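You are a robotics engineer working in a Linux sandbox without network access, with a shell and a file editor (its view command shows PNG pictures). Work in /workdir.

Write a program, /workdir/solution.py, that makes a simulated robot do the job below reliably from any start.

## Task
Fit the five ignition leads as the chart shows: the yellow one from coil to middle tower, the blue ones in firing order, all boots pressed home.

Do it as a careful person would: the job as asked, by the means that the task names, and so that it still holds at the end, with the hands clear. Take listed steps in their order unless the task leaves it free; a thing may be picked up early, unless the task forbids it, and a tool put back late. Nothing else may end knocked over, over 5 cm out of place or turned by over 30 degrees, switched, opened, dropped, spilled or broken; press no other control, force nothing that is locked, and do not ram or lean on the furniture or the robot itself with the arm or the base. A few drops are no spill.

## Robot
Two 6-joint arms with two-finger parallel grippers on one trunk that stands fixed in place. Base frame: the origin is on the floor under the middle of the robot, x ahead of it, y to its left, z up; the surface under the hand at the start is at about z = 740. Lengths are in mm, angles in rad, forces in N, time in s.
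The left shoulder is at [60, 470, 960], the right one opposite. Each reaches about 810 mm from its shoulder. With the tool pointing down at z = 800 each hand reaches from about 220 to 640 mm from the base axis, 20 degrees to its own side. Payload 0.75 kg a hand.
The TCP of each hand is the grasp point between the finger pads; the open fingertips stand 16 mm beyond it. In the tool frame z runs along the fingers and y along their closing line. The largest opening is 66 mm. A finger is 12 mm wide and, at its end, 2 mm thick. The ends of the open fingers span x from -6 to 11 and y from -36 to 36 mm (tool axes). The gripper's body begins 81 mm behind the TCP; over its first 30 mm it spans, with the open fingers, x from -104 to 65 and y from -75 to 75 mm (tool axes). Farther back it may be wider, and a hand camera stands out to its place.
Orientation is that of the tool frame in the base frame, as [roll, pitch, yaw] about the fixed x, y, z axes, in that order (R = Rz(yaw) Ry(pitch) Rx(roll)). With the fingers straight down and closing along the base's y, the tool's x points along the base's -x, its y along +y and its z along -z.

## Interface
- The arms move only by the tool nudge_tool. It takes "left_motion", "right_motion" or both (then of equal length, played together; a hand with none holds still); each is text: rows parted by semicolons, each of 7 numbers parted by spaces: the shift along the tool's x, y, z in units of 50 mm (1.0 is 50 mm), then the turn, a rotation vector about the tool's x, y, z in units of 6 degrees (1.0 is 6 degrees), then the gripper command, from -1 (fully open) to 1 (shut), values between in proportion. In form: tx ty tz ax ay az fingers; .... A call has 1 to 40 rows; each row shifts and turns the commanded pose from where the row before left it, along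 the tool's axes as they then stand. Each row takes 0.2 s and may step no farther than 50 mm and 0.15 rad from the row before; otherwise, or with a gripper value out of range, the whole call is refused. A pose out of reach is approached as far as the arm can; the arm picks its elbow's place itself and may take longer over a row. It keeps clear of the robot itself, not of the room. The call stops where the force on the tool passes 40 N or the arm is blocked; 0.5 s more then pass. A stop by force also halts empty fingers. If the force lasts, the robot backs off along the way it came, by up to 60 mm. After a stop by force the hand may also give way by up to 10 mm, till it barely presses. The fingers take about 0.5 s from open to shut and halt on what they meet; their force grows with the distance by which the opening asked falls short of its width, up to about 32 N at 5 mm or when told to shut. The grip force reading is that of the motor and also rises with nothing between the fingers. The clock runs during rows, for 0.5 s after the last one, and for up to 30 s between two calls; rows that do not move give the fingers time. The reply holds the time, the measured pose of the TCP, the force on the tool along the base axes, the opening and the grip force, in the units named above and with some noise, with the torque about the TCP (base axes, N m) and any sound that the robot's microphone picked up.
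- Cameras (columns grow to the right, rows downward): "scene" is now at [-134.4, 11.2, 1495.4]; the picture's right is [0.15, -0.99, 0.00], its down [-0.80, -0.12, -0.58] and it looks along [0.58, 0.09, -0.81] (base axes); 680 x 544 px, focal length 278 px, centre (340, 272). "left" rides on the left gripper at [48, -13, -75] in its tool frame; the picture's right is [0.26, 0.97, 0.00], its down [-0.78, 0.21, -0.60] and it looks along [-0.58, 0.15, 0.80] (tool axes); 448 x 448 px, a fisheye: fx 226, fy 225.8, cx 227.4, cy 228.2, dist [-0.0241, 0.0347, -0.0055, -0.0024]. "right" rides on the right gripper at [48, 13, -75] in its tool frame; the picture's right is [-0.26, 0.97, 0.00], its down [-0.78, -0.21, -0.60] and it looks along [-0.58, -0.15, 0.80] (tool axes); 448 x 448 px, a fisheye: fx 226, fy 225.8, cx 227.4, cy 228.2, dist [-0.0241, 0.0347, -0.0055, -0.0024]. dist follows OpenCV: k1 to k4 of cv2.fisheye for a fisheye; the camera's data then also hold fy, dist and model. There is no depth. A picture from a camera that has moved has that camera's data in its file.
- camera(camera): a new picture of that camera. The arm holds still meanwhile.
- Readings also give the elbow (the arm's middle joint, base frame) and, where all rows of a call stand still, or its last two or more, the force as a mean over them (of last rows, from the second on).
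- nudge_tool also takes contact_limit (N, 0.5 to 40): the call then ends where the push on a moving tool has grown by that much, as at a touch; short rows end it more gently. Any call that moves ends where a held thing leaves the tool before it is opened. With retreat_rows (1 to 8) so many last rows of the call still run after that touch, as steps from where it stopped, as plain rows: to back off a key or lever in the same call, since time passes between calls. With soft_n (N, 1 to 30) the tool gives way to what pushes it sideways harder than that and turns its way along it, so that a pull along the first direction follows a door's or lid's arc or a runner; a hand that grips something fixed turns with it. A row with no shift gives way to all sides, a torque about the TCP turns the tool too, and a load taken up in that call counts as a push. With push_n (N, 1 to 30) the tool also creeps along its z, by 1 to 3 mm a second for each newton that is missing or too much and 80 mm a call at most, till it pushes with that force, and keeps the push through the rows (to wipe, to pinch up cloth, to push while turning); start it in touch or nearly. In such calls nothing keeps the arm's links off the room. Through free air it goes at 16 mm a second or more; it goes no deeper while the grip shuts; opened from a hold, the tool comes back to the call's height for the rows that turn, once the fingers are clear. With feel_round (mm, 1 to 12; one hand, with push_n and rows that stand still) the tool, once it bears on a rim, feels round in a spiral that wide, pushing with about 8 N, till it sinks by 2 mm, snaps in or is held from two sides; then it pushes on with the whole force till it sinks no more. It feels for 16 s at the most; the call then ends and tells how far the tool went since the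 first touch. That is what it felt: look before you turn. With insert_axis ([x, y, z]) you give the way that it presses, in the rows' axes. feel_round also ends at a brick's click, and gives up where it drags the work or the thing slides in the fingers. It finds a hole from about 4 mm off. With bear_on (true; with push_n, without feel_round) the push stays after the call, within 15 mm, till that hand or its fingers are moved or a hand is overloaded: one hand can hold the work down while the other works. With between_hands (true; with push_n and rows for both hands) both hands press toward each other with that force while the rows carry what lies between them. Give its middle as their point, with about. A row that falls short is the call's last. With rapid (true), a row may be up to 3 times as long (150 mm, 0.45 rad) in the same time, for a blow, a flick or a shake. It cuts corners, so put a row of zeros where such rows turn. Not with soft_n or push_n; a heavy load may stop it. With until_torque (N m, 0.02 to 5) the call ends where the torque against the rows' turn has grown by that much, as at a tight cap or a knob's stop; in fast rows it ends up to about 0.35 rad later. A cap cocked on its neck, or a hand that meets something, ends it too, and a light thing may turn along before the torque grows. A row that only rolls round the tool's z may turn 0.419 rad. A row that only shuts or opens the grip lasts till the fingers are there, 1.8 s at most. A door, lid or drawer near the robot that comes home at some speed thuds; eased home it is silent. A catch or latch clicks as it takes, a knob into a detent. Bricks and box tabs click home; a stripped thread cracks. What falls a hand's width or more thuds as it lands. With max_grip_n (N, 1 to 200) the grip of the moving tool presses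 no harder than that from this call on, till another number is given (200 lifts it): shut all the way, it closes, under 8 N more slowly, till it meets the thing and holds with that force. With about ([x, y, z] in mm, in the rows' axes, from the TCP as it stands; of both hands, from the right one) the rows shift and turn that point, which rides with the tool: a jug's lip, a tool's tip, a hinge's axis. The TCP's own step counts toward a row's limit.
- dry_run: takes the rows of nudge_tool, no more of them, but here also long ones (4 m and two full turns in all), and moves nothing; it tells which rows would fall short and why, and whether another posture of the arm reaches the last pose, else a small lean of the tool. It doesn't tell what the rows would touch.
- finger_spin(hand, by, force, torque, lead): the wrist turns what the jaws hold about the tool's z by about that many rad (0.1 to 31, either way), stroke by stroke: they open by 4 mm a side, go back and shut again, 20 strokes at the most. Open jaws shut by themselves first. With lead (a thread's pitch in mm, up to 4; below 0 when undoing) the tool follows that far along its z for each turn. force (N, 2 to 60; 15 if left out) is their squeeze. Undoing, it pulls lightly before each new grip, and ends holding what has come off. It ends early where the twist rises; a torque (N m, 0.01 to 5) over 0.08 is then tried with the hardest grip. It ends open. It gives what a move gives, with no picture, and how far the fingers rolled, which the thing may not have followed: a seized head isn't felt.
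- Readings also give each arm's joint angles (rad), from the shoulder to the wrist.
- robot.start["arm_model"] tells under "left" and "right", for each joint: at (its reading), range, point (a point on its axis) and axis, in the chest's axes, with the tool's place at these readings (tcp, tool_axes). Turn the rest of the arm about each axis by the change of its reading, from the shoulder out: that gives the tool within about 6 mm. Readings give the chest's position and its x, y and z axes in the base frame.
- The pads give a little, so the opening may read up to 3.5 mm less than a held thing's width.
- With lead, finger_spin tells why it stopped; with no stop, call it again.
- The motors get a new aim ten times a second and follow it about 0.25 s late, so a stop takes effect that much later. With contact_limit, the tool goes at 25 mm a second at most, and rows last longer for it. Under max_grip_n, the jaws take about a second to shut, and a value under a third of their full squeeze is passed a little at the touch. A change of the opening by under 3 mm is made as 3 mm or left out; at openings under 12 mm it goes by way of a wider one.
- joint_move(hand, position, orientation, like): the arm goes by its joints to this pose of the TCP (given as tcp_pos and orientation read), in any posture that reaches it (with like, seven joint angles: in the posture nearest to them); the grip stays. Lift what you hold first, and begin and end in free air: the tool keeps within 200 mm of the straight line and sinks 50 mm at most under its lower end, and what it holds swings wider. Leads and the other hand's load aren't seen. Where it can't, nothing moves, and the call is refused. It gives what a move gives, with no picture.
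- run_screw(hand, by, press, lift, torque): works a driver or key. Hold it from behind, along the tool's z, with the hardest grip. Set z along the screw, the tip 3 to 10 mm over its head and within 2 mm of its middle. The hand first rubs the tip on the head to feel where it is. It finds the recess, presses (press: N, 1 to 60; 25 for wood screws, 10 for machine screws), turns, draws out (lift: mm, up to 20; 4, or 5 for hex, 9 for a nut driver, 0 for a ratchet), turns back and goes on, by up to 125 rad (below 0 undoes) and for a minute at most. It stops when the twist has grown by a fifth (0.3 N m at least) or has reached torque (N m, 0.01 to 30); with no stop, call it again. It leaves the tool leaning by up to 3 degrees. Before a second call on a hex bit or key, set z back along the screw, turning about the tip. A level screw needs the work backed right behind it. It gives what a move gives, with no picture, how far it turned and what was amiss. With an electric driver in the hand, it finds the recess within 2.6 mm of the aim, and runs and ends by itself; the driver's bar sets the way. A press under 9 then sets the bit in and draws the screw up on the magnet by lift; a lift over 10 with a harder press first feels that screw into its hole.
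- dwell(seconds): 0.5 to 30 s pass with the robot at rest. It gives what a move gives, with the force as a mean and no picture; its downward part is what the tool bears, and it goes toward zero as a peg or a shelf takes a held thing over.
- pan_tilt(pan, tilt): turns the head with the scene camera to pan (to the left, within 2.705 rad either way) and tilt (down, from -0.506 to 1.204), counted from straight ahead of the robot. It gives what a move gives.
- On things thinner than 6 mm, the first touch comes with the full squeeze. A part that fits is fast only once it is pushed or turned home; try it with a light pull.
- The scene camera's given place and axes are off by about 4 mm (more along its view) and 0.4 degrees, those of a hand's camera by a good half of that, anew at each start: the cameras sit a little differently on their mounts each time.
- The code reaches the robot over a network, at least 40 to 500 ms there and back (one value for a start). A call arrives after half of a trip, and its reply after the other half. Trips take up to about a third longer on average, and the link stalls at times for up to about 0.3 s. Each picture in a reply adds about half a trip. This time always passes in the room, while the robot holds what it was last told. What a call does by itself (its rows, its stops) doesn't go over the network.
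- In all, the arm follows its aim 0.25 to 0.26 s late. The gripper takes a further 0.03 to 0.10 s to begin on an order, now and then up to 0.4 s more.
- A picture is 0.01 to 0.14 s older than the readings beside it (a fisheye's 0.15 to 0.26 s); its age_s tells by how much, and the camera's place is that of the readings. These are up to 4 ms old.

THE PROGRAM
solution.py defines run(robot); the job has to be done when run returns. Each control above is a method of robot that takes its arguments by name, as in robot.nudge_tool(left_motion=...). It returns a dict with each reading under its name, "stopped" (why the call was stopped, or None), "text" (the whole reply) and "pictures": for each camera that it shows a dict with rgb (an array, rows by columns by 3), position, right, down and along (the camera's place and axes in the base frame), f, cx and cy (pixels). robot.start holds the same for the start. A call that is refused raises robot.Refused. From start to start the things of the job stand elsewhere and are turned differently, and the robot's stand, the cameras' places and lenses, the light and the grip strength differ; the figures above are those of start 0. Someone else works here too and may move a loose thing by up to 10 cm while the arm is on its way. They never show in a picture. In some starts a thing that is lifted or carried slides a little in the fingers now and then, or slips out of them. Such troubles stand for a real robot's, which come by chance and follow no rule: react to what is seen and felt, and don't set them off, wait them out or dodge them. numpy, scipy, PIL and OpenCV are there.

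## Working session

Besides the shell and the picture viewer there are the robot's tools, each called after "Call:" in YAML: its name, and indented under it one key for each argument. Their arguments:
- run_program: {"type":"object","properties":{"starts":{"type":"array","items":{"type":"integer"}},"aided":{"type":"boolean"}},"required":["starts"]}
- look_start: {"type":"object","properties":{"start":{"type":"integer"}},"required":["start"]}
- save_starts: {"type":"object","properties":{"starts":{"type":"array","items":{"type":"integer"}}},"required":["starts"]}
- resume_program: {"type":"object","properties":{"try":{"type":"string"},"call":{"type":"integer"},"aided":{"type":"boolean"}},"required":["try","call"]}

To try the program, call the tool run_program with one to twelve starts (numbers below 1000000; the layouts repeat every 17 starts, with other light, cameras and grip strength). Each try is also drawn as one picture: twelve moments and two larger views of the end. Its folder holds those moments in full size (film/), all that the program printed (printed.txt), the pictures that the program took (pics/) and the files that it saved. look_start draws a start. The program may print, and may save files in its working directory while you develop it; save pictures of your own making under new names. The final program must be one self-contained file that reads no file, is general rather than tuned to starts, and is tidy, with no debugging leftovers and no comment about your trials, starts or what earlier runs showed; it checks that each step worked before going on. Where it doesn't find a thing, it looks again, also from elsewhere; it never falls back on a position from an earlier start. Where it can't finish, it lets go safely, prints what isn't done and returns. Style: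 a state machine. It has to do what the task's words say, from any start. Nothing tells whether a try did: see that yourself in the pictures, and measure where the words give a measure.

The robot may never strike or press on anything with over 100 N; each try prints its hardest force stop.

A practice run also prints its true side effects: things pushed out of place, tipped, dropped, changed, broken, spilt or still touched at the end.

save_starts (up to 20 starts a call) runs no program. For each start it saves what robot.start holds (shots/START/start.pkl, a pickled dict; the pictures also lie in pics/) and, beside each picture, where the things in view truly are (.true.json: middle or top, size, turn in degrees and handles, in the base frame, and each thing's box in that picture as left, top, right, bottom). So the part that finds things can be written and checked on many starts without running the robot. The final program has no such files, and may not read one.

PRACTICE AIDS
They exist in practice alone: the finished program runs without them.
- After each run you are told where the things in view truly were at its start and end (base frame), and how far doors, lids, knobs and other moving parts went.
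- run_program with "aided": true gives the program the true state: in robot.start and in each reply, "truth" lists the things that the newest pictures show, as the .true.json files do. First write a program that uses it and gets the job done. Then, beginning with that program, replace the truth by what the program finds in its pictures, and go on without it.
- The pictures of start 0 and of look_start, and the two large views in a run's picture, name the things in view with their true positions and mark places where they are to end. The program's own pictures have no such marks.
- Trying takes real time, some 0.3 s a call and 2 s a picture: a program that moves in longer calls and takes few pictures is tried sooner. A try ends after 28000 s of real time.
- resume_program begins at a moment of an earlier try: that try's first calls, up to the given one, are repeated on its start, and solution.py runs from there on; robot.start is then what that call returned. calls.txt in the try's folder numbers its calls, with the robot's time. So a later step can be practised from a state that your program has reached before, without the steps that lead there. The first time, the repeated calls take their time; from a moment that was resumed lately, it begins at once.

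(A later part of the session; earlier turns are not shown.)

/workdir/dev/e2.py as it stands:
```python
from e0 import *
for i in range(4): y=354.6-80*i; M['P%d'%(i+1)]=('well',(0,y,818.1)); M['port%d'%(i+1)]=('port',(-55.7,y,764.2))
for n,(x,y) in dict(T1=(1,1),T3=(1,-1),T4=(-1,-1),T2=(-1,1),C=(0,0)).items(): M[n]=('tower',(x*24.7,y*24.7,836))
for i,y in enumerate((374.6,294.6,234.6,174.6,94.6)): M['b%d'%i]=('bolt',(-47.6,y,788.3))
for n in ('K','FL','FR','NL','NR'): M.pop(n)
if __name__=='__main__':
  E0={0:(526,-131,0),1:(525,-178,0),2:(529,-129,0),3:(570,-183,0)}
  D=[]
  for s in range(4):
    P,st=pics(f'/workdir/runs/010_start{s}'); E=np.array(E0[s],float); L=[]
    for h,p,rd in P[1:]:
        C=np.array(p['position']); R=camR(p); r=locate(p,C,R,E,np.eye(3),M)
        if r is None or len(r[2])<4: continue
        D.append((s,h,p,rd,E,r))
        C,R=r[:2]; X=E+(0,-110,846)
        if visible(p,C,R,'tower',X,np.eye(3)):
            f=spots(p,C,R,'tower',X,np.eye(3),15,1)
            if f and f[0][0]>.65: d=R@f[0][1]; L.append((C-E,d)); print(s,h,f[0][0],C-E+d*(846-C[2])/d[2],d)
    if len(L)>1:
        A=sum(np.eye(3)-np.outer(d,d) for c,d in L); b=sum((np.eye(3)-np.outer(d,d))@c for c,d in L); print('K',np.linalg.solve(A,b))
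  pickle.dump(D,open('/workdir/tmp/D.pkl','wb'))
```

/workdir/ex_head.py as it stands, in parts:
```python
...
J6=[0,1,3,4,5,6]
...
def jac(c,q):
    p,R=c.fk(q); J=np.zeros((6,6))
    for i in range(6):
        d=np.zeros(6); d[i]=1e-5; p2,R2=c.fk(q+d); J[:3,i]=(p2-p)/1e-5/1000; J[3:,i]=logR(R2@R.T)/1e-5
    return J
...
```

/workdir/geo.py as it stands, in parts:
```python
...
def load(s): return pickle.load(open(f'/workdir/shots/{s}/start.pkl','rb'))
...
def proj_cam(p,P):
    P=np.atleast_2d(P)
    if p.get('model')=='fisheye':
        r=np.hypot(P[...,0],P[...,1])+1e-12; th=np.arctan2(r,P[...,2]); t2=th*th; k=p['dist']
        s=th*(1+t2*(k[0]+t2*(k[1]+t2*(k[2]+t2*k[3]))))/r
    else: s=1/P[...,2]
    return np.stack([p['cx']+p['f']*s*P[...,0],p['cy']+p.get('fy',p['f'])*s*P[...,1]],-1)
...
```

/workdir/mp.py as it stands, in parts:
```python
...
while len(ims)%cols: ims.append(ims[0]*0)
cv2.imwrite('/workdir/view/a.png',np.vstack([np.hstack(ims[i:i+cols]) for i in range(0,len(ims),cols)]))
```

```bash
cd /workdir; ls runs/00[5-9]_start0/; cat > dev/f2.py <<'E'
from k1 import *
for d in ('006','007','008','009'):
  try: L=pickle.load(open(f'/workdir/runs/{d}_start0/log.pkl','rb'))
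  except Exception as e: print(e); continue
  h='right'; print(d)
  for k,r in L:
        if k!='go' or 'aim' not in r: continue
        q=np.array(r[h+'_joint angles'])[J6]; e=q-r['aim'][h]; F=np.array(r[h+'_contact_force']); J=jac(CH[h],q)
        if r[h+'_tcp_pos'][2]<1000: print(r[h+'_tcp_pos'],'e',np.degrees(e),'F',F,'T',r[h+'_wrist_torque'],'tau',J.T@np.r_[F,r[h+'_wrist_torque']], 'snap' in r['text'])
E
cd dev; python3 f2.py | cut -c1-220 | tail -60
```

```text
runs/005_start0/:
calls.txt
film
film.png
log.pkl
pics
printed.txt
solution.py

runs/006_start0/:
calls.txt
film
film.png
log.pkl
pics
printed.txt
solution.py

runs/007_start0/:
calls.txt
film
film.png
log.pkl
pics
printed.txt
solution.py

runs/008_start0/:
calls.txt
film
film.png
log.pkl
pics
printed.txt
solution.py

runs/009_start0/:
calls.txt
film
film.png
log.pkl
pics
printed.txt
solution.py
006
007
008
009
[285.4, -274.2, 843.4] e [-0.15 -0.69 -0.68  0.18  0.41  0.17] F [3.  2.  4.6] T [-0.23, 0.18, -0.18] tau [-0.32 -1.44 -1.57 -0.45  0.2   0.05] False
[285.6, -273.8, 776.9] e [-0.15 -0.55 -0.67  0.2   0.35 -0.33] F [0.4 1.  5.8] T [-0.29, 0.17, -0.14] tau [ 0.01 -1.55 -0.6  -0.13  0.76  0.03] False
[284.9, -274.7, 772.1] e [-0.15 -0.54 -0.59  0.1   0.56 -0.44] F [-2.  -1.8  4.7] T [-0.28, 0.2, -0.11] tau [-0.13 -0.53  1.04  0.14  1.26 -0.02] False
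[284.7, -274.9, 767.0] e [-0.15 -0.6  -0.5   0.22  0.53 -0.38] F [-1.5 -2.8  5.5] T [-0.3, 0.16, -0.12] tau [-0.46 -0.66  1.2  -0.04  1.46  0.01] False
[284.5, -275.2, 761.8] e [-0.15 -0.6  -0.39  0.17  0.43 -0.26] F [-1.9 -3.8  4.8] T [-0.25, 0.13, -0.1] tau [-0.58 -0.29  1.66 -0.01  1.51  0.01] False
[284.1, -275.8, 757.7] e [-0.15 -0.67 -0.27  0.19  0.5  -0.49] F [-2.3 -4.5  6.1] T [-0.25, 0.18, -0.14] tau [-0.7  -0.45  1.95  0.03  1.81  0.02] False
[284.2, -275.8, 757.6] e [-0.03 -1.48 -0.13  0.09  1.13 -0.76] F [-4.9 -7.3 17.8] T [-0.28, 0.41, -0.21] tau [-0.9  -2.91  2.85  0.05  3.76 -0.05] False
[284.5, -275.8, 757.5] e [-0.03 -2.31  0.03  0.17  1.75 -1.04] F [-8.8 -9.1 30. ] T [-0.09, 0.64, -0.18] tau [-0.52 -5.69  3.52  0.3   5.47 -0.21] False
[281.8, -275.5, 757.2] e [ 0.37 -2.14 -0.03  0.57  2.26 -0.93] F [7.3 5.4 2.9] T [0.23, -0.07, 0.15] tau [-0.07 -2.82 -4.05 -1.11 -1.32 -0.09] False
[276.1, -277.7, 898.8] e [ 0.29  1.33  0.66  0.42 -0.01  0.12] F [-0.1 -0.6 -8.3] T [0.31, -0.2, 0.13] tau [ 0.02  2.01  1.03  0.34 -1.16  0.  ] False
[276.1, -277.7, 898.9] e [ 0.29  1.21  0.66  0.42 -0.01  0.12] F [-0.3  0.2 -8.6] T [0.29, -0.23, 0.09] tau [ 0.19  2.06  0.9   0.44 -1.26  0.05] False
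```

```bash
cd /workdir; cat > dev/o1.py <<'E'
from k1 import *
O=[d for d in D if d[0]==1]
def orth(d,z,x0,x1,y0,y1,s):
    _,h,p,rd,E,(C,R,obs,sc)=d
    X,Y=np.meshgrid(np.arange(x1,x0,-s),np.arange(y1,y0,-s),indexing='ij')
    uv=proj_cam(p,(np.stack([X,Y,np.full_like(X,z)],-1)+E-C)@R).astype(np.float32)
    im=cv2.remap(p['rgb'],uv[...,0],uv[...,1],cv2.INTER_CUBIC).copy()
    for y in range(-200,451,50): cv2.line(im,(int((y1-y)/s),0),(int((y1-y)/s),12),(0,255,0)); cv2.putText(im,str(y),(int((y1-y)/s)-10,24),0,.4,(0,255,0))
    for x in range(-75,76,25): cv2.line(im,(0,int((x1-x)/s)),(12,int((x1-x)/s)),(0,255,0)); cv2.putText(im,str(x),(14,int((x1-x)/s)+4),0,.4,(0,255,0))
    return im
print([(d[1],d[5][0].round()) for d in O])
ims=[orth(O[i],z,-90.,90.,-200.,450.,.5) for i,z in ((3,815),(0,746),(12,746),(12,816))]
cv2.imwrite('/workdir/view/a.png',np.vstack(ims)[...,::-1])
E
cd dev; python3 o1.py
```

```text
[('left', array([ 403.,  168., 1012.])), ('left', array([390., 172., 936.])), ('left', array([409., 104., 906.])), ('left', array([399.,  36., 968.])), ('left', array([ 342.,   55., 1056.])), ('left', array([410.,  30., 916.])), ('left', array([494., 330., 935.])), ('left', array([242.,  67., 912.])), ('right', array([ 396., -274., 1019.])), ('right', array([ 401., -274.,  945.])), ('right', array([ 414., -160.,  898.])), ('right', array([ 412., -170.,  899.])), ('right', array([ 402., -180.,  955.])), ('right', array([ 561., -168.,  999.])), ('right', array([ 390., -103., 1017.])), ('right', array([414., -62., 900.])), ('right', array([ 246., -150.,  928.]))]
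```

View /workdir/view/a.png

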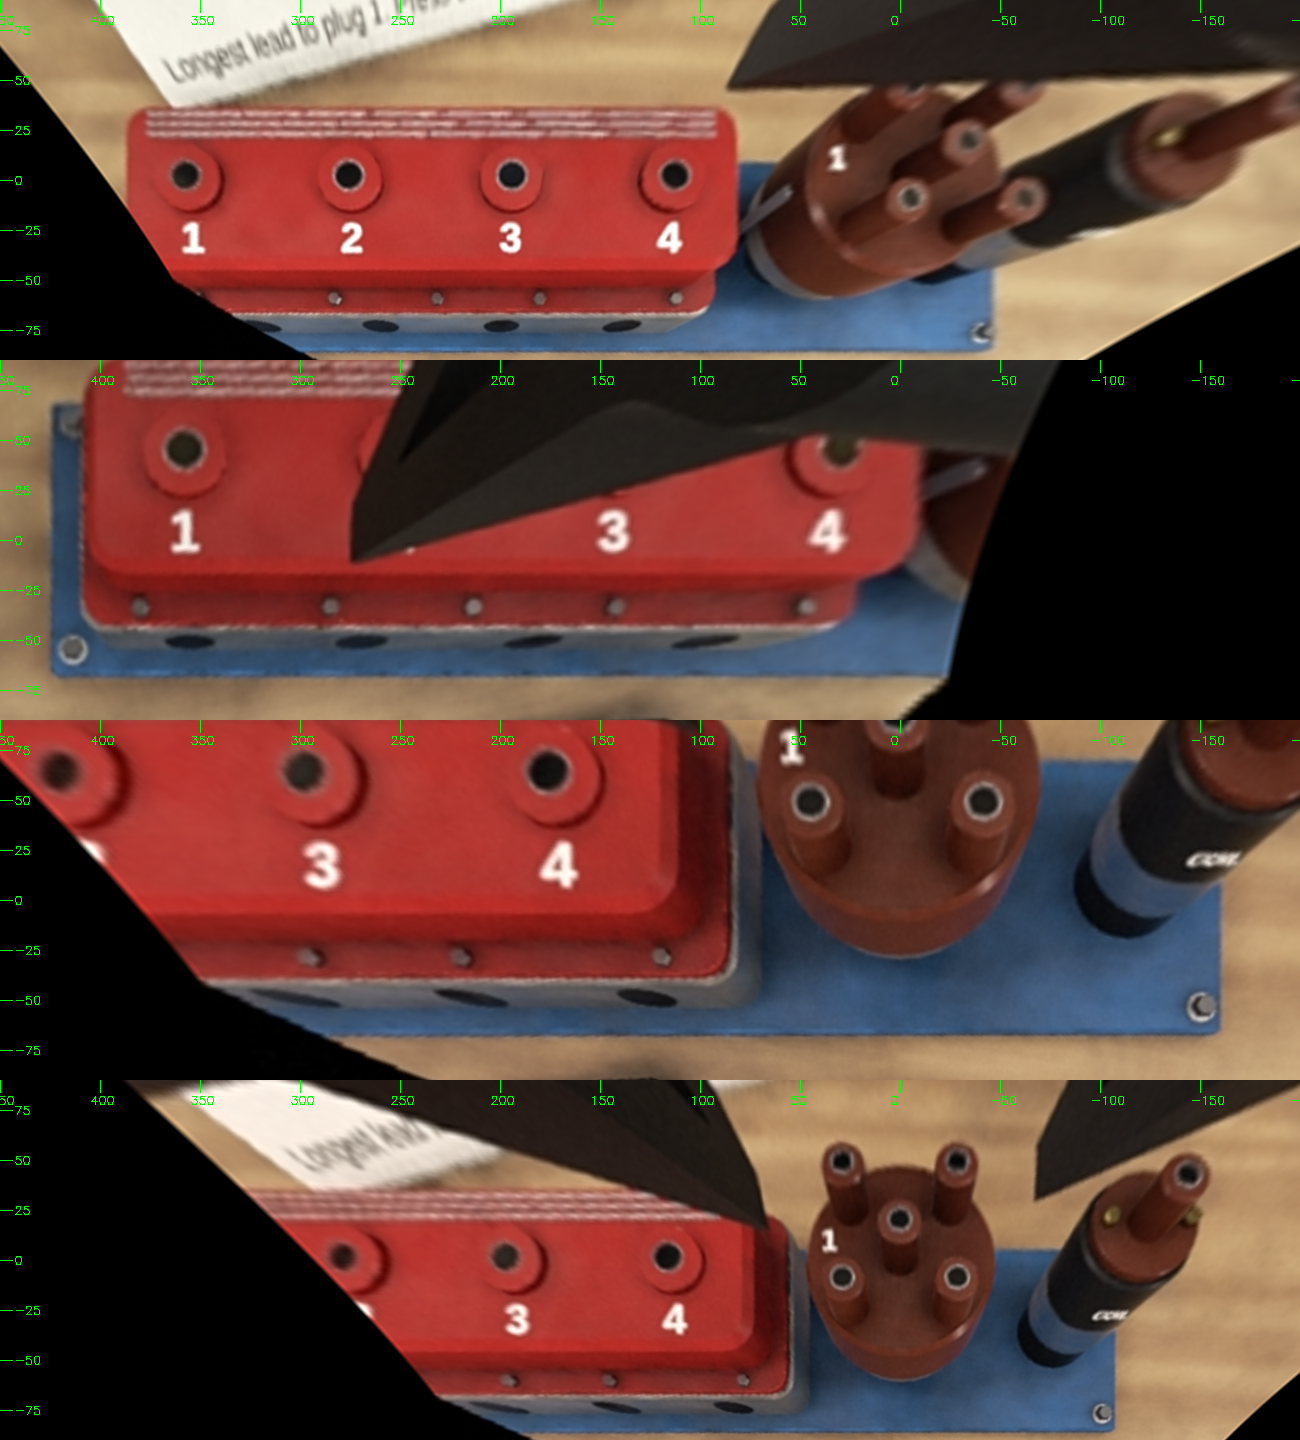

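```bash
cd /workdir; mkdir -p parts; cat > parts/1_base.py <<'E'
"""Fits the five ignition leads: coil to middle tower, and the plug leads in firing order.

The arms are first calibrated against the holes and bolts of the engine.  Each lead is then
lifted by one boot till it hangs free, the other hand takes the hanging end, and the boots are
steered into their holes by the hand cameras and pressed till they click.
Lengths are in mm, angles in rad, and all places in the base frame unless said otherwise.
"""
import itertools

import cv2
import numpy as np
from scipy.optimize import least_squares, linear_sum_assignment
from scipy.sparse import coo_matrix
from scipy.sparse.csgraph import dijkstra
from scipy.spatial.transform import Rotation

rad = np.radians
norm = np.linalg.norm
AHEAD, LEFT, UP = np.eye(3)


# ---------------------------------------------------------------- geometry

def unit(v):
    v = np.asarray(v, float)
    return v / np.maximum(norm(v, axis=-1, keepdims=True), 1e-12)


def turn(vector):
    return Rotation.from_rotvec(vector).as_matrix()


def turn_vector(matrix):
    return Rotation.from_matrix(matrix).as_rotvec()


def about_y(a):
    return np.array([[np.cos(a), 0, np.sin(a)], [0, 1, 0], [-np.sin(a), 0, np.cos(a)]])


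def about_z(a):
    return np.array([[np.cos(a), -np.sin(a), 0], [np.sin(a), np.cos(a), 0], [0, 0, 1]])


def heading(azimuth):
    return np.array([np.cos(azimuth), np.sin(azimuth), 0])


def across(v, axis):
    """The part of v that is square to the unit vector axis."""
    return v - axis * np.sum(v * axis, axis=-1, keepdims=True)


def grip_axes(tip, side, tilt):
    """Tool axes for a boot that points along tip.

    The fingers come in along side, leaning toward the tip by tilt; the tip is on the camera's side.
    """
    side = unit(across(side, tip))
    x = np.cos(tilt) * tip - np.sin(tilt) * side
    z = np.sin(tilt) * tip + np.cos(tilt) * side
    return np.array([x, np.cross(z, x), z]).T


def facing(azimuth, dip):
    """Tool axes with the fingers toward azimuth, dip below level, and the camera underneath."""
    return grip_axes(-UP, heading(azimuth), dip)


def grid(*axes):
    return np.stack(np.meshgrid(*axes, indexing='ij'), -1).reshape(-1, len(axes))


class Chain:
    """Closed-form kinematics of a waist, shoulder, elbow and three-axis wrist."""

    def __init__(self, model, chest):
        points = np.array(model['point'])
        upper, reach = points[3] - points[1], points[5] - points[1]
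        self.shoulder = points[1] + chest
        self.sense = np.sign(model['axis'][0][2])
        self.upper, self.fore = norm(upper), norm(points[5] - points[3])
        self.hand = norm(model['tcp'] - points[5])
        self.bend = np.arccos(upper[2] / self.upper) * np.sign(upper[:2] @ reach[:2]) - model['at'][1]
        self.low, self.high = np.delete(model['range'], 2, axis=0).T

    def links(self, q):
        waist = about_z(self.sense * q[0])
        fore = waist @ about_y(q[1] + q[2])
        rolled = fore @ about_z(self.sense * q[3])
        elbow = self.shoulder + self.upper * (waist @ about_y(q[1] + self.bend))[:, 2]
        wrist = elbow + self.fore * fore[:, 2]
        return waist, fore, rolled, elbow, wrist, rolled @ about_y(q[4]) @ about_z(self.sense * q[5])

    def pose(self, q):
        *_, wrist, axes = self.links(q)
        return wrist + self.hand * axes[:, 2], axes

    def levers(self, q, point):
        """How far a point that rides with the tool moves per radian of each joint (3 x 6)."""
        waist, fore, rolled, elbow, wrist, axes = self.links(q)
        spins = [self.sense * UP, waist[:, 1], waist[:, 1],
                 self.sense * fore[:, 2], rolled[:, 1], self.sense * axes[:, 2]]
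        pivots = np.array([self.shoulder, self.shoulder, elbow, wrist, wrist, wrist])
        return np.cross(spins, point - pivots).T

    def joints(self, place, axes):
        """The posture with the elbow up and the wrist bent forward; stretched if out of reach."""
        w = place - self.hand * axes[:, 2] - self.shoulder
        elbow = np.arccos(np.clip((w @ w - self.upper ** 2 - self.fore ** 2) / (2 * self.upper * self.fore), -1, 1))
        lift = (np.arctan2(np.hypot(w[0], w[1]), w[2])
                - np.arctan2(self.fore * np.sin(elbow), self.upper + self.fore * np.cos(elbow)))
        waist = np.arctan2(w[1], w[0])
        m = (about_z(waist) @ about_y(lift + elbow)).T @ axes
        return np.array([self.sense * waist, lift - self.bend, elbow + self.bend,
                         self.sense * np.arctan2(m[1, 2], m[0, 2]), np.arccos(np.clip(m[2, 2], -1, 1)),
                         self.sense * np.arctan2(m[2, 1], -m[2, 0])])

    def slack(self, q):
        """How far a posture is from the joint limits and from a straight elbow or wrist."""
        return min((q - self.low).min(), (self.high - q).min(), q[2] - self.bend - .2, q[4] - .2)


class View:
    """A picture with the place and axes of its camera."""

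    def __init__(self, picture):
        self.rgb = np.asarray(picture['rgb'], np.float32)
        self.place = np.array(picture['position'], float)
        u, _, v = np.linalg.svd(np.array([picture['right'], picture['down'], picture['along']]).T)
        self.axes = u @ v
        self.focal = np.array([picture['f'], picture.get('fy', picture['f'])])
        self.centre = np.array([picture['cx'], picture['cy']]) - .5
        self.fisheye = picture['dist'] if picture.get('model') == 'fisheye' else None

    def pixels(self, points):
        p = (points - self.place) @ self.axes
        if self.fisheye is None:
            scale = 1 / np.maximum(p[..., 2], 1e-6)
        else:
            radius = np.hypot(p[..., 0], p[..., 1]) + 1e-9
            angle = np.minimum(np.arctan2(radius, p[..., 2]), 1.5)
            scale = angle * np.polyval([*self.fisheye[::-1], 1], angle * angle) / radius
        return self.centre + self.focal * p[..., :2] * scale[..., None]

    def sample(self, image, points):
        """The values of an image of this view at an array of points with two or more dimensions."""
        return read_pixels(image, self.pixels(points))

    def sees(self, points, margin=1.02):
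        """Whether points lie within the lens's field."""
        pixel = self.pixels(points)
        inside = ((pixel > 3) & (pixel < np.array(self.rgb.shape[1::-1]) - 4)).all(-1)
        return inside & (unit(points - self.place) @ self.axes[:, 2] > np.cos(margin))


def read_pixels(image, pixels):
    flat = pixels.reshape(-1, 2).astype(np.float32)
    rows = np.resize(flat, (len(flat) // 1024 + 1, 1024, 2))
    values = cv2.remap(image, rows, None, cv2.INTER_LINEAR)
    return values.reshape(-1, *image.shape[2:])[:len(flat)].reshape(pixels.shape[:-1] + image.shape[2:])


def ramp(value, low, high):
    return np.clip((value - low) / (high - low), 0, 1).astype(np.float32)


E
cat > parts/2_engine.py <<'E'
# ---------------------------------------------------------------- the engine
# Its own frame has the origin on the floor under the middle tower, and the axes of the base.

TABLE = 740.
BLACK, PALE, GREY = (20, 19, 20), (150, 140, 142), (105, 103, 105)
RED, BROWN = (160, 40, 40), (115, 52, 42)
RINGS = {'well': ((6.3, BLACK), (7.6, PALE), (11, RED)),
         'tower': ((4.2, BLACK), (5.3, PALE), (8, BROWN)),
         'port': ((11, BLACK), (14, GREY)),
         'bolt': ((3.8, (125, 110, 110)), (6.5, RED))}
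FIRING_ORDER = (1, 3, 4, 2)
MARKS = {'middle tower': ('tower', (0, 0, 836)), 'coil': ('tower', (5, -111.7, 848))}
for step, number in enumerate(FIRING_ORDER):
    MARKS[f'tower {number}'] = 'tower', 34.9 * heading(rad(45 - 90 * step)) + 836 * UP
    MARKS[f'plug {number}'] = 'well', (0, 434.6 - 80 * number, 818.1)
    MARKS[f'port {number}'] = 'port', (-55.7, 434.6 - 80 * number, 764.2)
for number, along in enumerate((374.6, 294.6, 234.6, 174.6, 94.6)):
    MARKS[f'bolt {number}'] = 'bolt', (-47.6, along, 788.3)
BLOCKS = np.array([[(-67, -160, 700), (67, 424, 748)], [(-56, 68, 700), (56, 402, 789)],
                   [(-43, 78, 700), (43, 391, 819)], [(-47, -47, 700), (47, 47, 817)],
                   [(-34, -34, 700), (34, 34, 836)], [(-18, -135, 700), (28, -89, 832)],
                   [(-4, -121, 700), (14, -103, 848)]], float)


def ring_template(kind):
    """A zero-mean picture of a round mark, its mask and its pitch in mm per pixel."""
    outer, ground = RINGS[kind][-1]
    pitch = outer / 18
    radius = np.hypot(*np.mgrid[-18:19, -18:19]) * pitch
    template = np.ones(radius.shape + (3,)) * ground
    for edge, colour in RINGS[kind][-2::-1]:
        template += ramp(edge - radius, -1.25 * pitch, 1.25 * pitch)[..., None] * (colour - template)
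    mask = radius <= outer
    template = (template - template[mask].mean(0)) * mask[..., None]
    return (template / norm(template)).astype(np.float32), mask.astype(np.float32), pitch


class Engine:
    """Where the engine stands, and how its round marks are found in pictures."""

    def __init__(self, x, y, yaw):
        self.state = np.array([x, y, 0., yaw])

    @property
    def axes(self):
        return about_z(self.state[3])

    @property
    def table(self):
        return TABLE + self.state[2]

    def at(self, local):
        return self.state[:3] + np.asarray(local, float) @ self.axes.T

    def mark(self, name):
        return self.at(MARKS[name][1])

    def clearance(self, points):
        """The distance of each point from the engine, negative inside it."""
        local = ((points - self.state[:3]) @ self.axes)[..., None, :]
        gaps = np.maximum(BLOCKS[:, 0] - local, local - BLOCKS[:, 1])
        return (norm(np.maximum(gaps, 0), axis=-1) + np.minimum(gaps.max(-1), 0)).min(-1)

    @classmethod
    def find(cls, view):
        """Finds the red cover in a picture of the scene; None if it is not there."""
        r, g, b = np.moveaxis(view.rgb + 8, -1, 0)
        red = ramp(r / np.maximum(g, b), 1.6, 2.3) * ramp(r, 60, 90)
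        inside = np.r_[grid([-30, -15, 12], np.linspace(88, 381, 12), [815]),
                       grid([-43], np.linspace(88, 381, 12), [800])]
        outside = np.r_[grid([46], np.linspace(88, 381, 12), [815]), grid([-58], np.linspace(88, 381, 12), [762]),
                        grid([-25, -12, 0, 12, 25], [72, 403], [815])]

        def match(poses):
            shown = [np.array([view.sample(red, poses[:, None, :3] + points @ about_z(yaw).T).mean(1)
                               for yaw in yaws]) for points in (inside, outside)]
            score = shown[0] - shown[1]
            k, i = np.unravel_index(score.argmax(), score.shape)
            return score[k, i], poses[i], yaws[k]

        yaws = rad(np.arange(-12, 13, 4))
        _, place, yaw = match(grid(np.arange(380, 720, 8.), np.arange(-400, 150, 8.), [0]))
        yaws = yaw + rad(np.arange(-3, 3.1, .5))
        score, place, yaw = match(place + grid(np.arange(-20, 21, 2.), np.arange(-10, 11, 2.), [0]))
        return cls(place[0], place[1], yaw) if score > .45 else None

    def plane(self, name):
        """Two axes in the face of a mark."""
        return self.axes.T[1:] if MARKS[name][0] == 'port' else self.axes.T[:2]

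    def shows(self, view, name):
        """Whether a mark faces the camera and is large enough to be measured."""
        kind, ray = MARKS[name][0], self.mark(name) - view.place
        outward = -self.axes[:, 0] if kind == 'port' else UP
        return (view.sees(self.mark(name)) and -unit(ray) @ outward > .22
                and RINGS[kind][0][0] / norm(ray) * view.focal[0] > 2.5)

    def spots(self, view, name, reach):
        """Places within reach of a mark that look like it, as (likeness, place), best first."""
        template, mask, pitch = ring_template(MARKS[name][0])
        half = int(reach / pitch) + 2
        steps = np.arange(-half - 18, half + 19) * pitch
        u, v = self.plane(name)
        patch = view.sample(view.rgb, self.mark(name) + steps[:, None, None] * u + steps[None, :, None] * v)
        patch -= patch.mean((0, 1))

        def slide(image, kernel):
            return cv2.matchTemplate(np.ascontiguousarray(image), kernel, cv2.TM_CCORR)

        spread = slide((patch ** 2).sum(2), mask) - sum(slide(patch[..., c], mask) ** 2 for c in range(3)) / mask.sum()
        likeness = slide(patch, template) / np.sqrt(np.maximum(spread, 0) + 25 * mask.sum())
        peaks = (likeness == cv2.dilate(likeness, np.ones((9, 9)))) & (likeness > .6)
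        found = []
        for i, j in np.argwhere(peaks[1:-1, 1:-1]) + 1:
            shift = [(a - c) / (2 * (a - 2 * b + c) - 1e-9) for a, b, c in (likeness[i - 1:i + 2, j], likeness[i, j - 1:j + 2])]
            found.append((likeness[i, j], self.mark(name) + pitch * ((i - half + shift[0]) * u + (j - half + shift[1]) * v)))
        return sorted(found, key=lambda spot: -spot[0])[:4]

    def sight(self, view, reach):
        """The rays, in the camera's axes, to the marks that show close to where they are expected."""
        rays = {}
        for name in MARKS:
            if self.shows(view, name):
                for _, place in self.spots(view, name, reach)[:1]:
                    rays[name] = unit(place - view.place) @ view.axes
        return rays

    def sight_widely(self, view):
        """As sight, for a camera that may be several degrees off: takes the rays that agree on a turn."""
        spots = [(name, likeness, place) for name in MARKS if self.shows(view, name)
                 for likeness, place in self.spots(view, name, 15 + .16 * norm(self.mark(name) - view.place))]
        due = unit([self.mark(name) - view.place for name, _, _ in spots])
        seen = unit([place - view.place for _, _, place in spots])
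        worth = np.array([likeness - .4 for _, likeness, _ in spots])
        best = np.zeros(len(spots))
        for pair in map(list, itertools.combinations(range(len(spots)), 2)):
            u, _, v = np.linalg.svd(due[pair].T @ seen[pair] + .02 * np.eye(3))
            if np.trace(u @ v) > 1 + 2 * np.cos(.2):
                votes = worth * np.exp(-(norm(due - seen @ (u @ v).T, axis=1) / .035) ** 2)
                best = max(best, votes, key=np.sum)
        return {spots[i][0]: seen[i] @ view.axes for i in np.argsort(best) if best[i] > .1}


E
cat > parts/4_arms.py <<'E'
# ---------------------------------------------------------------- arms and motion

STIFFNESS = np.array([100, 200, 250, 40, 120, 25.])     # N m per rad of each joint
DEAD = rad(.05)                                         # a joint is not moved by less


class Setback(Exception):
    """A step did not work out."""


class Arm:
    """One arm: its calibration, its motors' friction and what it was last told."""

    def __init__(self, side, start):
        self.side = side
        self.sign = 1 if side == 'left' else -1
        self.chain = Chain(start['arm_model'][side], np.array(start['chest position']))
        self.offset = np.zeros(6)
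        self.mount_error = np.zeros(6)
        self.lag = rad([[.3, 1.4, .65, .6, .5, .3], [-.3, -.6, -.65, -.1, -.3, -.7]])
        self.way = np.zeros(6, int)
        self.opening = 66.
        self.read(start)
        self.aim = self.q.copy()
        place, axes = self.chain.pose(self.q)
        camera = View(start['pictures'][side])
        self.mount = (camera.place - place) @ axes, axes.T @ camera.axes

    def read(self, reply):
        axes = Rotation.from_euler('xyz', reply[self.side + '_orientation']).as_matrix()
        self.q = self.chain.joints(np.array(reply[self.side + '_tcp_pos']), axes)
        self.width = reply[self.side + '_gripper_width']

    def pose(self, q=None):
        """The true place and axes of the tool."""
        return self.chain.pose((self.q if q is None else q) + self.offset)

    def joints(self, place, axes):
        return self.chain.joints(place, axes) - self.offset

    def slack(self, place, axes):
        return self.chain.slack(self.joints(place, axes))

    def camera_pose(self, q):
        place, axes = self.pose(q)
        return (place + axes @ (self.mount[0] + self.mount_error[:3]),
                axes @ turn(self.mount_error[3:]) @ self.mount[1])

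    def posture_of(self, view):
        """The joints that a fresh picture's own camera data stand for."""
        axes = view.axes @ self.mount[1].T
        return self.chain.joints(view.place - axes @ self.mount[0], axes)

    def path(self, place, axes, speed=1., start=None):
        """Postures, one a row, that take the tool straight to a pose, easing in and out."""
        start = self.q if start is None else start
        end = self.joints(place, axes)
        if self.chain.slack(end) < 0:
            raise Setback(f'a pose is out of the {self.side} arm\'s reach')
        origin, postures = self.pose(start)[0], []
        for t in np.linspace(0, 1, 25):
            q = start + (end - start) * t
            for _ in range(4):
                point = self.pose(q)[0]
                levers = self.chain.levers(q + self.offset, point)[:, :3]
                miss = origin + (place - origin) * t - point
                q[:3] += np.linalg.solve(levers.T @ levers + 400 * np.eye(3), levers.T @ miss)
            postures.append(q)
        steps = [max(norm(place - origin) / 24 / 28, np.abs(b - a).max() / .1,
                     norm(turn_vector(self.pose(a)[1].T @ self.pose(b)[1])) / .095)
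                 for a, b in zip(postures, postures[1:])]
        length = np.r_[0, np.cumsum(np.array(steps) / speed + 1e-9)]
        rows = int(length[-1] + min(3, length[-1])) + 1
        pace = np.minimum(np.minimum(np.arange(rows), np.arange(rows)[::-1]) + 1, 4)
        marks = np.cumsum(pace) / pace.sum() * length[-1]
        return list(np.array([np.interp(marks, length, joint) for joint in np.transpose(postures)]).T)

    def lead(self, path):
        """Motor aims for a path: each joint is led by the lag that friction gives it that way."""
        held, aim, aims = self.q, self.aim, []
        self.driven = np.zeros(6, bool)
        for q in path:
            moves = np.abs(q - held) > DEAD
            self.way = np.where(moves, q > held, self.way)
            self.driven |= moves
            held = np.where(moves, q, held)
            aim = np.where(moves, q - self.lag[self.way, range(6)], aim)
            aims.append(aim)
        return aims

    def learn_lag(self):
        lag = np.clip(self.q - self.aim, *rad([[-1.8, -1.6, -1.8, -2, -2, -2], [1.8, 3.2, 1.8, 2, 2, 2]]))
        for joint in np.flatnonzero(self.driven):
            self.lag[self.way[joint], joint] = lag[joint]

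    def fill(self, aims):
        """The aims with rows put in between wherever a step would be too long."""
        filled = [self.aim]
        for aim in aims:
            last = filled[-1]
            (p, a), (r, b) = self.chain.pose(last), self.chain.pose(aim)
            parts = int(max(norm(r - p) / 46, norm(turn_vector(a.T @ b)) / .14)) + 1
            filled += [last + (aim - last) * (k + 1) / parts for k in range(parts)]
        return filled[1:]

    def rows(self, aims):
        """The text of the rows that lead through the aims."""
        rows = []
        for aim in aims:
            (p, a), (r, b) = self.chain.pose(self.aim), self.chain.pose(aim)
            row = [*(r - p) @ a / 50, *turn_vector(a.T @ b) / rad(6), 1 - self.opening / 33]
            rows.append(' '.join(f'{value:.5f}' for value in row))
            self.aim = aim
        return '; '.join(rows)


class Rig:
    """The robot with both arms, their cameras and their calibration against the engine."""

    def __init__(self, robot):
        self.robot = robot
        self.left, self.right = self.arms = Arm('left', robot.start), Arm('right', robot.start)
        self.engine = None
        self.sightings = []
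        self.clicked = False

    def other(self, arm):
        return self.right if arm is self.left else self.left

    def send(self, aims, rest=0):
        """Plays motor aims, a list for each arm that moves, and then rests for some rows."""
        aims = {arm: arm.fill(path) or [arm.aim] for arm, path in aims.items()}
        count = max(map(len, aims.values())) + rest
        for first in range(0, count, 40):
            chunk = range(first, min(first + 40, count))
            reply = self.robot.nudge_tool(**{
                arm.side + '_motion': arm.rows([path[min(k, len(path) - 1)] for k in chunk])
                for arm, path in aims.items()})
            for arm in self.arms:
                arm.read(reply)
            self.clicked |= any(line.startswith('heard') and ('snap' in line or 'click' in line)
                                for line in reply['text'].splitlines())
            if reply['stopped'] or 'approached as far' in reply['text']:
                for arm in aims:
                    arm.aim = arm.q.copy()
                raise Setback(reply['stopped'] or 'an arm fell short')

    def follow(self, paths, rest=0):
        self.send({arm: arm.lead(path) for arm, path in paths.items()}, rest)
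        for arm in paths:
            arm.learn_lag()

    def move(self, arm, place, axes, speed=1., rest=0):
        self.follow({arm: arm.path(place, axes, speed)}, rest)

    def settle(self, arm, place, axes, within=.8):
        """Moves to a pose and makes up for friction till the tool is within so many mm of it."""
        for _ in range(6):
            self.move(arm, place, axes, .6, rest=1)
            if norm(arm.pose()[0] - place) < within:
                return

    def jaws(self, arm, opening):
        arm.opening = opening
        self.send({arm: []}, rest=3)

    def scene(self):
        return View(self.robot.camera(camera='scene')['pictures']['scene'])

    def look(self, arm):
        """A picture from a hand's camera, with the camera's true place and axes."""
        view = View(self.robot.camera(camera=arm.side)['pictures'][arm.side])
        view.posture = arm.posture_of(view)
        view.place, view.axes = arm.camera_pose(view.posture)
        return view

    def calibrate(self, arm, view, widely=False):
        """Adds the marks in a view to the calibration and corrects the view; gives the rays to them."""
        for reach in ((None, 6, 3) if widely else (4,)):
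            rays = self.engine.sight(view, reach) if reach else self.engine.sight_widely(view)
            if len(rays) < (3 if widely else 1):
                return {}
            self.adjust(self.sightings + [(arm, view.posture, rays)])
            view.place, view.axes = arm.camera_pose(view.posture)
        self.sightings.append((arm, view.posture, rays))
        return rays

    def adjust(self, sightings):
        """Fits the engine's place and the arms' joint offsets and camera mounts to the sightings."""
        spread = np.r_[30, 30, 1.5, rad(3), np.tile(np.r_[rad([1, .5, .5, 3, 3, 3]), [2] * 3, rad([.3] * 3)], 2)]
        centre = np.r_[self.engine.state[:2], 0, self.engine.state[3], np.zeros(24)]
        data = [(arm, posture, np.array([MARKS[name][1] for name in rays]), np.array(list(rays.values())),
                 np.array([[200 if MARKS[name][0] == 'bolt' else 450] for name in rays]))
                for arm, posture, rays in sightings]

        def misses(scaled):
            values = centre + scaled * spread
            self.engine.state = values[:4]
            for arm, own in zip(self.arms, values[4:].reshape(2, 12)):
                arm.offset, arm.mount_error = own[:6], own[6:]
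            out = [scaled]
            for arm, posture, marks, rays, weight in data:
                place, axes = arm.camera_pose(posture)
                miss = (unit(self.engine.at(marks) - place) @ axes - rays) * weight
                out.append((miss / (1 + (miss ** 2).sum(1, keepdims=True) / 4) ** .25).ravel())
            return np.concatenate(out)

        now = np.r_[self.engine.state, np.concatenate([np.r_[arm.offset, arm.mount_error] for arm in self.arms])]
        misses(least_squares(misses, (now - centre) / spread, max_nfev=12, ftol=1e-4).x)


E
cat > dev/hooks.py <<'E'

# ======== development only
import pickle, time
np.set_printoptions(precision=2, suppress=True, linewidth=220)
LOG = []
class Spy:
    def __init__(s, robot): s.r = robot; s.start = robot.start; s.Refused = robot.Refused; s.n = 0; s.truth = robot.start.get('truth'); s.t = 0
    def __getattr__(s, name):
        f = getattr(s.r, name)
        def call(**kw):
            r = f(**kw); s.n += 1; s.last = r if 't' in r else getattr(s, 'last', None); s.t = r.get('t', s.t)
            if name == 'camera': s.truth = r.get('truth')
            extra = [l for l in r['text'].split('\n') if not l.startswith(('left_', 'right_', 'chest', 'head', 't:', 'stops so')) and 'joints allow' not in l]
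            if extra and name != 'camera': print('      [%d]' % s.n, extra)
            return r
        return call
    def boots(s):
        t = s.truth; t = t['things'] if isinstance(t, dict) else (t or [])
        return [b for b in t if 'boot' in b['name']]
def keep(tag, view, **kw):
    d = dict(view.__dict__); d['rgb'] = view.rgb.astype(np.uint8)
    LOG.append(dict(tag=tag, view={k: v for k, v in d.items() if k in ('rgb', 'place', 'axes', 'focal', 'centre', 'fisheye', 'posture')}, **kw))
def save(): pickle.dump(LOG, open('log.pkl', 'wb'))
E
cat > dev/x1.py <<'E'
def survey(rig):
    E=rig.engine
    for arm,views in ((rig.left,[((-120,270,1000),-10,80),((-55,330,905),-5,60),((-30,225,895),-15,42),((-20,430,910),-75,65),((-190,230,890),-15,58)]),
                      (rig.right,[((-95,50,980),20,80),((-45,0,920),5,62),((-25,0,895),-8,42),((-50,-150,930),70,70),((-190,20,890),5,58)])):
        for i,(p,az,dip) in enumerate(views):
            p=E.at(p); R=facing(rad(az),rad(dip))
            while arm.slack(p,R)<.1: p=p+10*unit(across(arm.chain.shoulder-p,UP))
            rig.move(arm,p,R,rest=1); v=rig.look(arm); t=time.process_time(); rays=rig.calibrate(arm,v,widely=i<2)
            err=[norm(unit(E.mark(n)-v.place)@v.axes-r)*226 for n,r in rays.items()]
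            print(arm.side,i,len(rays),'max px %.2f'%max(err+[0]),'miss',arm.pose()[0]-p,E.state,np.degrees(arm.offset),arm.mount_error[:3],np.degrees(arm.mount_error[3:]),'%.1fs'%(time.process_time()-t))
            keep('cal',v,arm=arm.side,E=E.state.copy())
        rig.move(arm,np.array([300,380*arm.sign,1050.]),facing(0,rad(90)))
def run(robot):
    robot=Spy(robot); rig=Rig(robot)
    rig.follow({a:a.path(np.array([300,380*a.sign,1050.]),facing(0,rad(90))) for a in rig.arms})
    v=rig.scene(); keep('scene',v,truth=robot.truth); rig.engine=E=Engine.find(v); print(E.state)
    survey(rig)
    rng=np.random.default_rng(0)
    for arm,name in ((rig.left,'plug 2'),(rig.right,'middle tower')):
        R=facing(rad(-8),rad(42)); p0=E.mark(name)+(0,0,55)
        rig.move(arm,p0+(0,0,50),R)
        for k in range(6):
            p=p0+rng.normal(size=3)*(2,2,3); out=[]
            for it in range(5):
                rig.move(arm,p,R,.6,rest=1); out.append(arm.pose()[0]-p)
                if norm(out[-1])<.7: break
            print(arm.side,[tuple(o.round(1).tolist()) for o in out],np.degrees(arm.lag).ravel())
        base=arm.aim.copy(); mid=arm.q-arm.lag.mean(0); K=[]
        for j in range(6):
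            T=[]
            for s in (-1,1):
                a=mid.copy(); a[j]+=s*.35*(arm.lag[0,j]-arm.lag[1,j]); rig.send({arm:[a]},rest=2); r=robot.dwell(seconds=1.5); arm.read(r)
                F=np.array(r[arm.side+'_mean force']); L=arm.chain.levers(arm.q,arm.chain.pose(arm.q)[0])/1000
                T.append((a-arm.q,F,np.array(r[arm.side+'_wrist_torque']),L.T@F))
            print(j,'de',np.degrees(T[1][0]-T[0][0]),'dF',T[1][1]-T[0][1],'dT',T[1][2]-T[0][2],'dtau',T[1][3]-T[0][3],'K',-(T[1][3]-T[0][3])[j]/(T[1][0]-T[0][0])[j])
        rig.move(arm,p0+(0,0,60),R)
        rig.move(arm,np.array([300,380*arm.sign,1050.]),facing(0,rad(90)))
    L,Rr=rig.left,rig.right
    rig.jaws(L,20)
    rig.move(L,np.array([380,60,930.]),facing(rad(-70),rad(80)))
    for p,R in (((380,-190,1040),facing(rad(90),rad(62))),((250,-130,1040),facing(rad(5),rad(62)))):
        rig.move(Rr,np.array(p,float),R,rest=1); keep('grip',rig.look(Rr),pose=L.pose(),width=L.width)
    keep('grip',rig.scene(),pose=L.pose(),width=L.width)
    save()
E
cat > build.sh <<'E'
#!/bin/bash
# build.sh [dev files...]
cd /workdir; cat parts/*.py > solution.py; for f in "$@"; do cat dev/$f.py >> solution.py; done; python3 -m py_compile solution.py
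E
chmod +x build.sh; ./build.sh hooks x1; python3 - <<'E'
import sys; sys.path.insert(0,'/workdir')
import solution as S, pickle, time, numpy as np
for s in range(4):
    L=pickle.load(open(f'runs/010_start{s}/log.pkl','rb')); p=[r for k,r in L if k=='pic'][0]['pictures']['scene']
    t=time.time(); print(S.Engine.find(S.View(p)).state,time.time()-t)
st=L[0][1]; a=S.Arm('left',st); t=time.time(); P=a.path(np.array([300,380,1050.]),S.facing(0,S.rad(90))); print(len(P),time.time()-t,a.pose(P[-1])[0],a.mount[0])
E
```

```text
[ 524.   -142.      0.      0.02] 0.14717411994934082
[ 502.   -186.      0.     -0.03] 0.11656808853149414
[ 512.   -138.      0.     -0.01] 0.11247539520263672
[ 584.   -186.      0.      0.03] 0.1088705062866211
13 0.01421356201171875 [ 300.  380. 1050.] [ 46.47 -12.02 -75.02]
```

```bash
cd /workdir; python3 - <<'E'
import sys; sys.path.insert(0,'/workdir')
import solution as S, pickle, time, numpy as np, cv2
from solution import *
ims=[]
for s,E0 in enumerate([(526.6,-128.4),(527.8,-177.3),(531,-129.6),(569.5,-178)]):
    L=pickle.load(open(f'runs/010_start{s}/log.pkl','rb')); r=[r for k,r in L if k=='pic'][0]; v=View(r['pictures']['scene'])
    E=Engine(*E0,0); c=v.pixels(E.at((-100,120,800))).astype(int); x0,y0=c[0]-150,c[1]-50
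    im=cv2.resize(v.rgb[y0:y0+110,x0:x0+300].astype(np.uint8),None,fx=5,fy=5,interpolation=cv2.INTER_CUBIC)
    def dot(P,col):
        for u in np.atleast_2d(v.pixels(P)): cv2.circle(im,tuple(((u-(x0,y0)+.5)*5).astype(int)),3,col,-1)
    dot(np.array([E.mark(n) for n in MARKS]),(0,255,0))
    F=Engine.find(v); dot(np.array([F.mark(n) for n in MARKS if n[:4]=='plug']),(0,255,255))
    t=r['truth']; t=t['things'] if isinstance(t,dict) else t
    dot(np.array([b['centre'] for b in t if 'boot' in b['name']]),(255,0,255))
    ims.append(im)
cv2.imwrite('view/a.png',np.vstack(ims[:3])[...,::-1])
E
```

```text
(no output)
```

View /workdir/view/a.png

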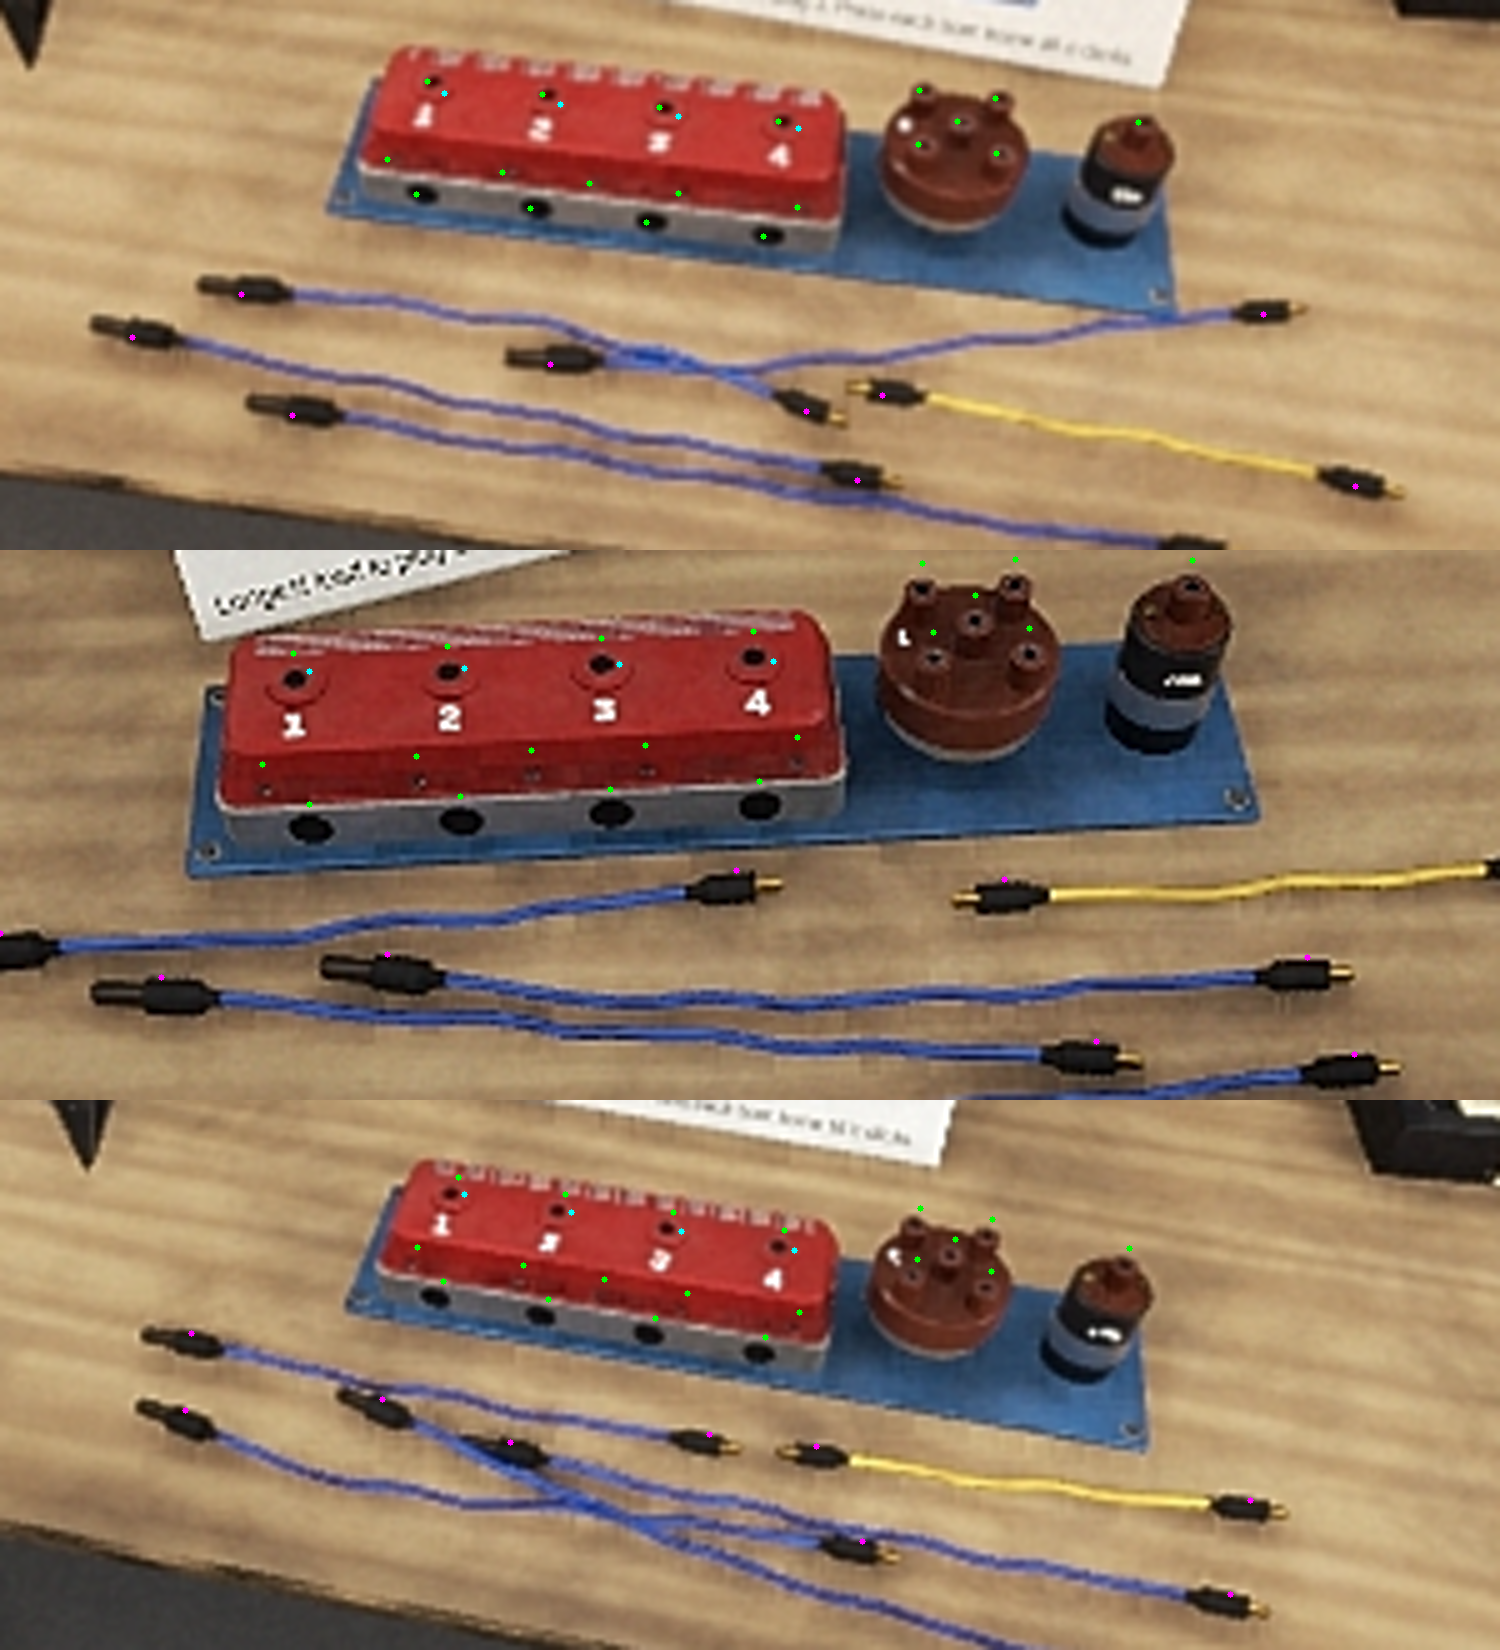

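```bash
cd /workdir; python3 - <<'E'
import re
s=open('parts/2_engine.py').read()
a=s.index("        r, g, b = np.moveaxis(view.rgb + 8"); b=s.index("    def plane(")
s=s[:a]+'''        r, g, b = np.moveaxis(view.rgb + 8, -1, 0)
        red = ramp(r / np.maximum(g, b), 1.6, 2.3) * ramp(r, 60, 90)
        dark = cv2.GaussianBlur(ramp(view.rgb.max(2), 130, 20), (0, 0), .8)
        run = np.linspace(88, 381, 12)
        cues = [(red, 1, grid([-30, -15, 12], run, [815])),
                (red, -1, np.r_[grid([46], run, [815]), grid([-58], run, [762]), grid([-25, 0, 25], [66, 403], [815])]),
                (dark, 1, np.array([place for kind, place in MARKS.values() if kind in ('well', 'port')]))]

        def match(places, yaws):
            score = np.array([sum(weight * view.sample(image, places[:, None] + points @ about_z(yaw).T).mean(1)
                                  for image, weight, points in cues) for yaw in yaws])
            k, i = np.unravel_index(score.argmax(), score.shape)
            return score[k, i], places[i], yaws[k]

        _, place, yaw = match(grid(np.arange(380, 720, 6.), np.arange(-400, 150, 6.), [0]), rad(np.arange(-12, 13, 3)))
        near = np.arange(-12, 12.1, 1)
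        score, place, yaw = match(place + grid(near, near, [0]), yaw + rad(near / 4))
        return cls(place[0], place[1], yaw) if score > .9 else None

'''+s[b:]
open('parts/2_engine.py','w').write(s)
E
./build.sh hooks x1; python3 - <<'E'
import sys; sys.path.insert(0,'/workdir')
import solution as S, pickle, time, numpy as np
for s in range(4):
    L=pickle.load(open(f'runs/010_start{s}/log.pkl','rb')); p=[r for k,r in L if k=='pic'][0]['pictures']['scene']
    t=time.time(); print(S.Engine.find(S.View(p)).state,time.time()-t)
E
```

```text
[ 526.   -132.      0.     -0.01] 0.3025212287902832
[ 511. -178.    0.    0.] 0.284745454788208
[ 516. -127.    0.    0.] 0.2616863250732422
[ 582. -178.    0.    0.] 0.26473045349121094
```

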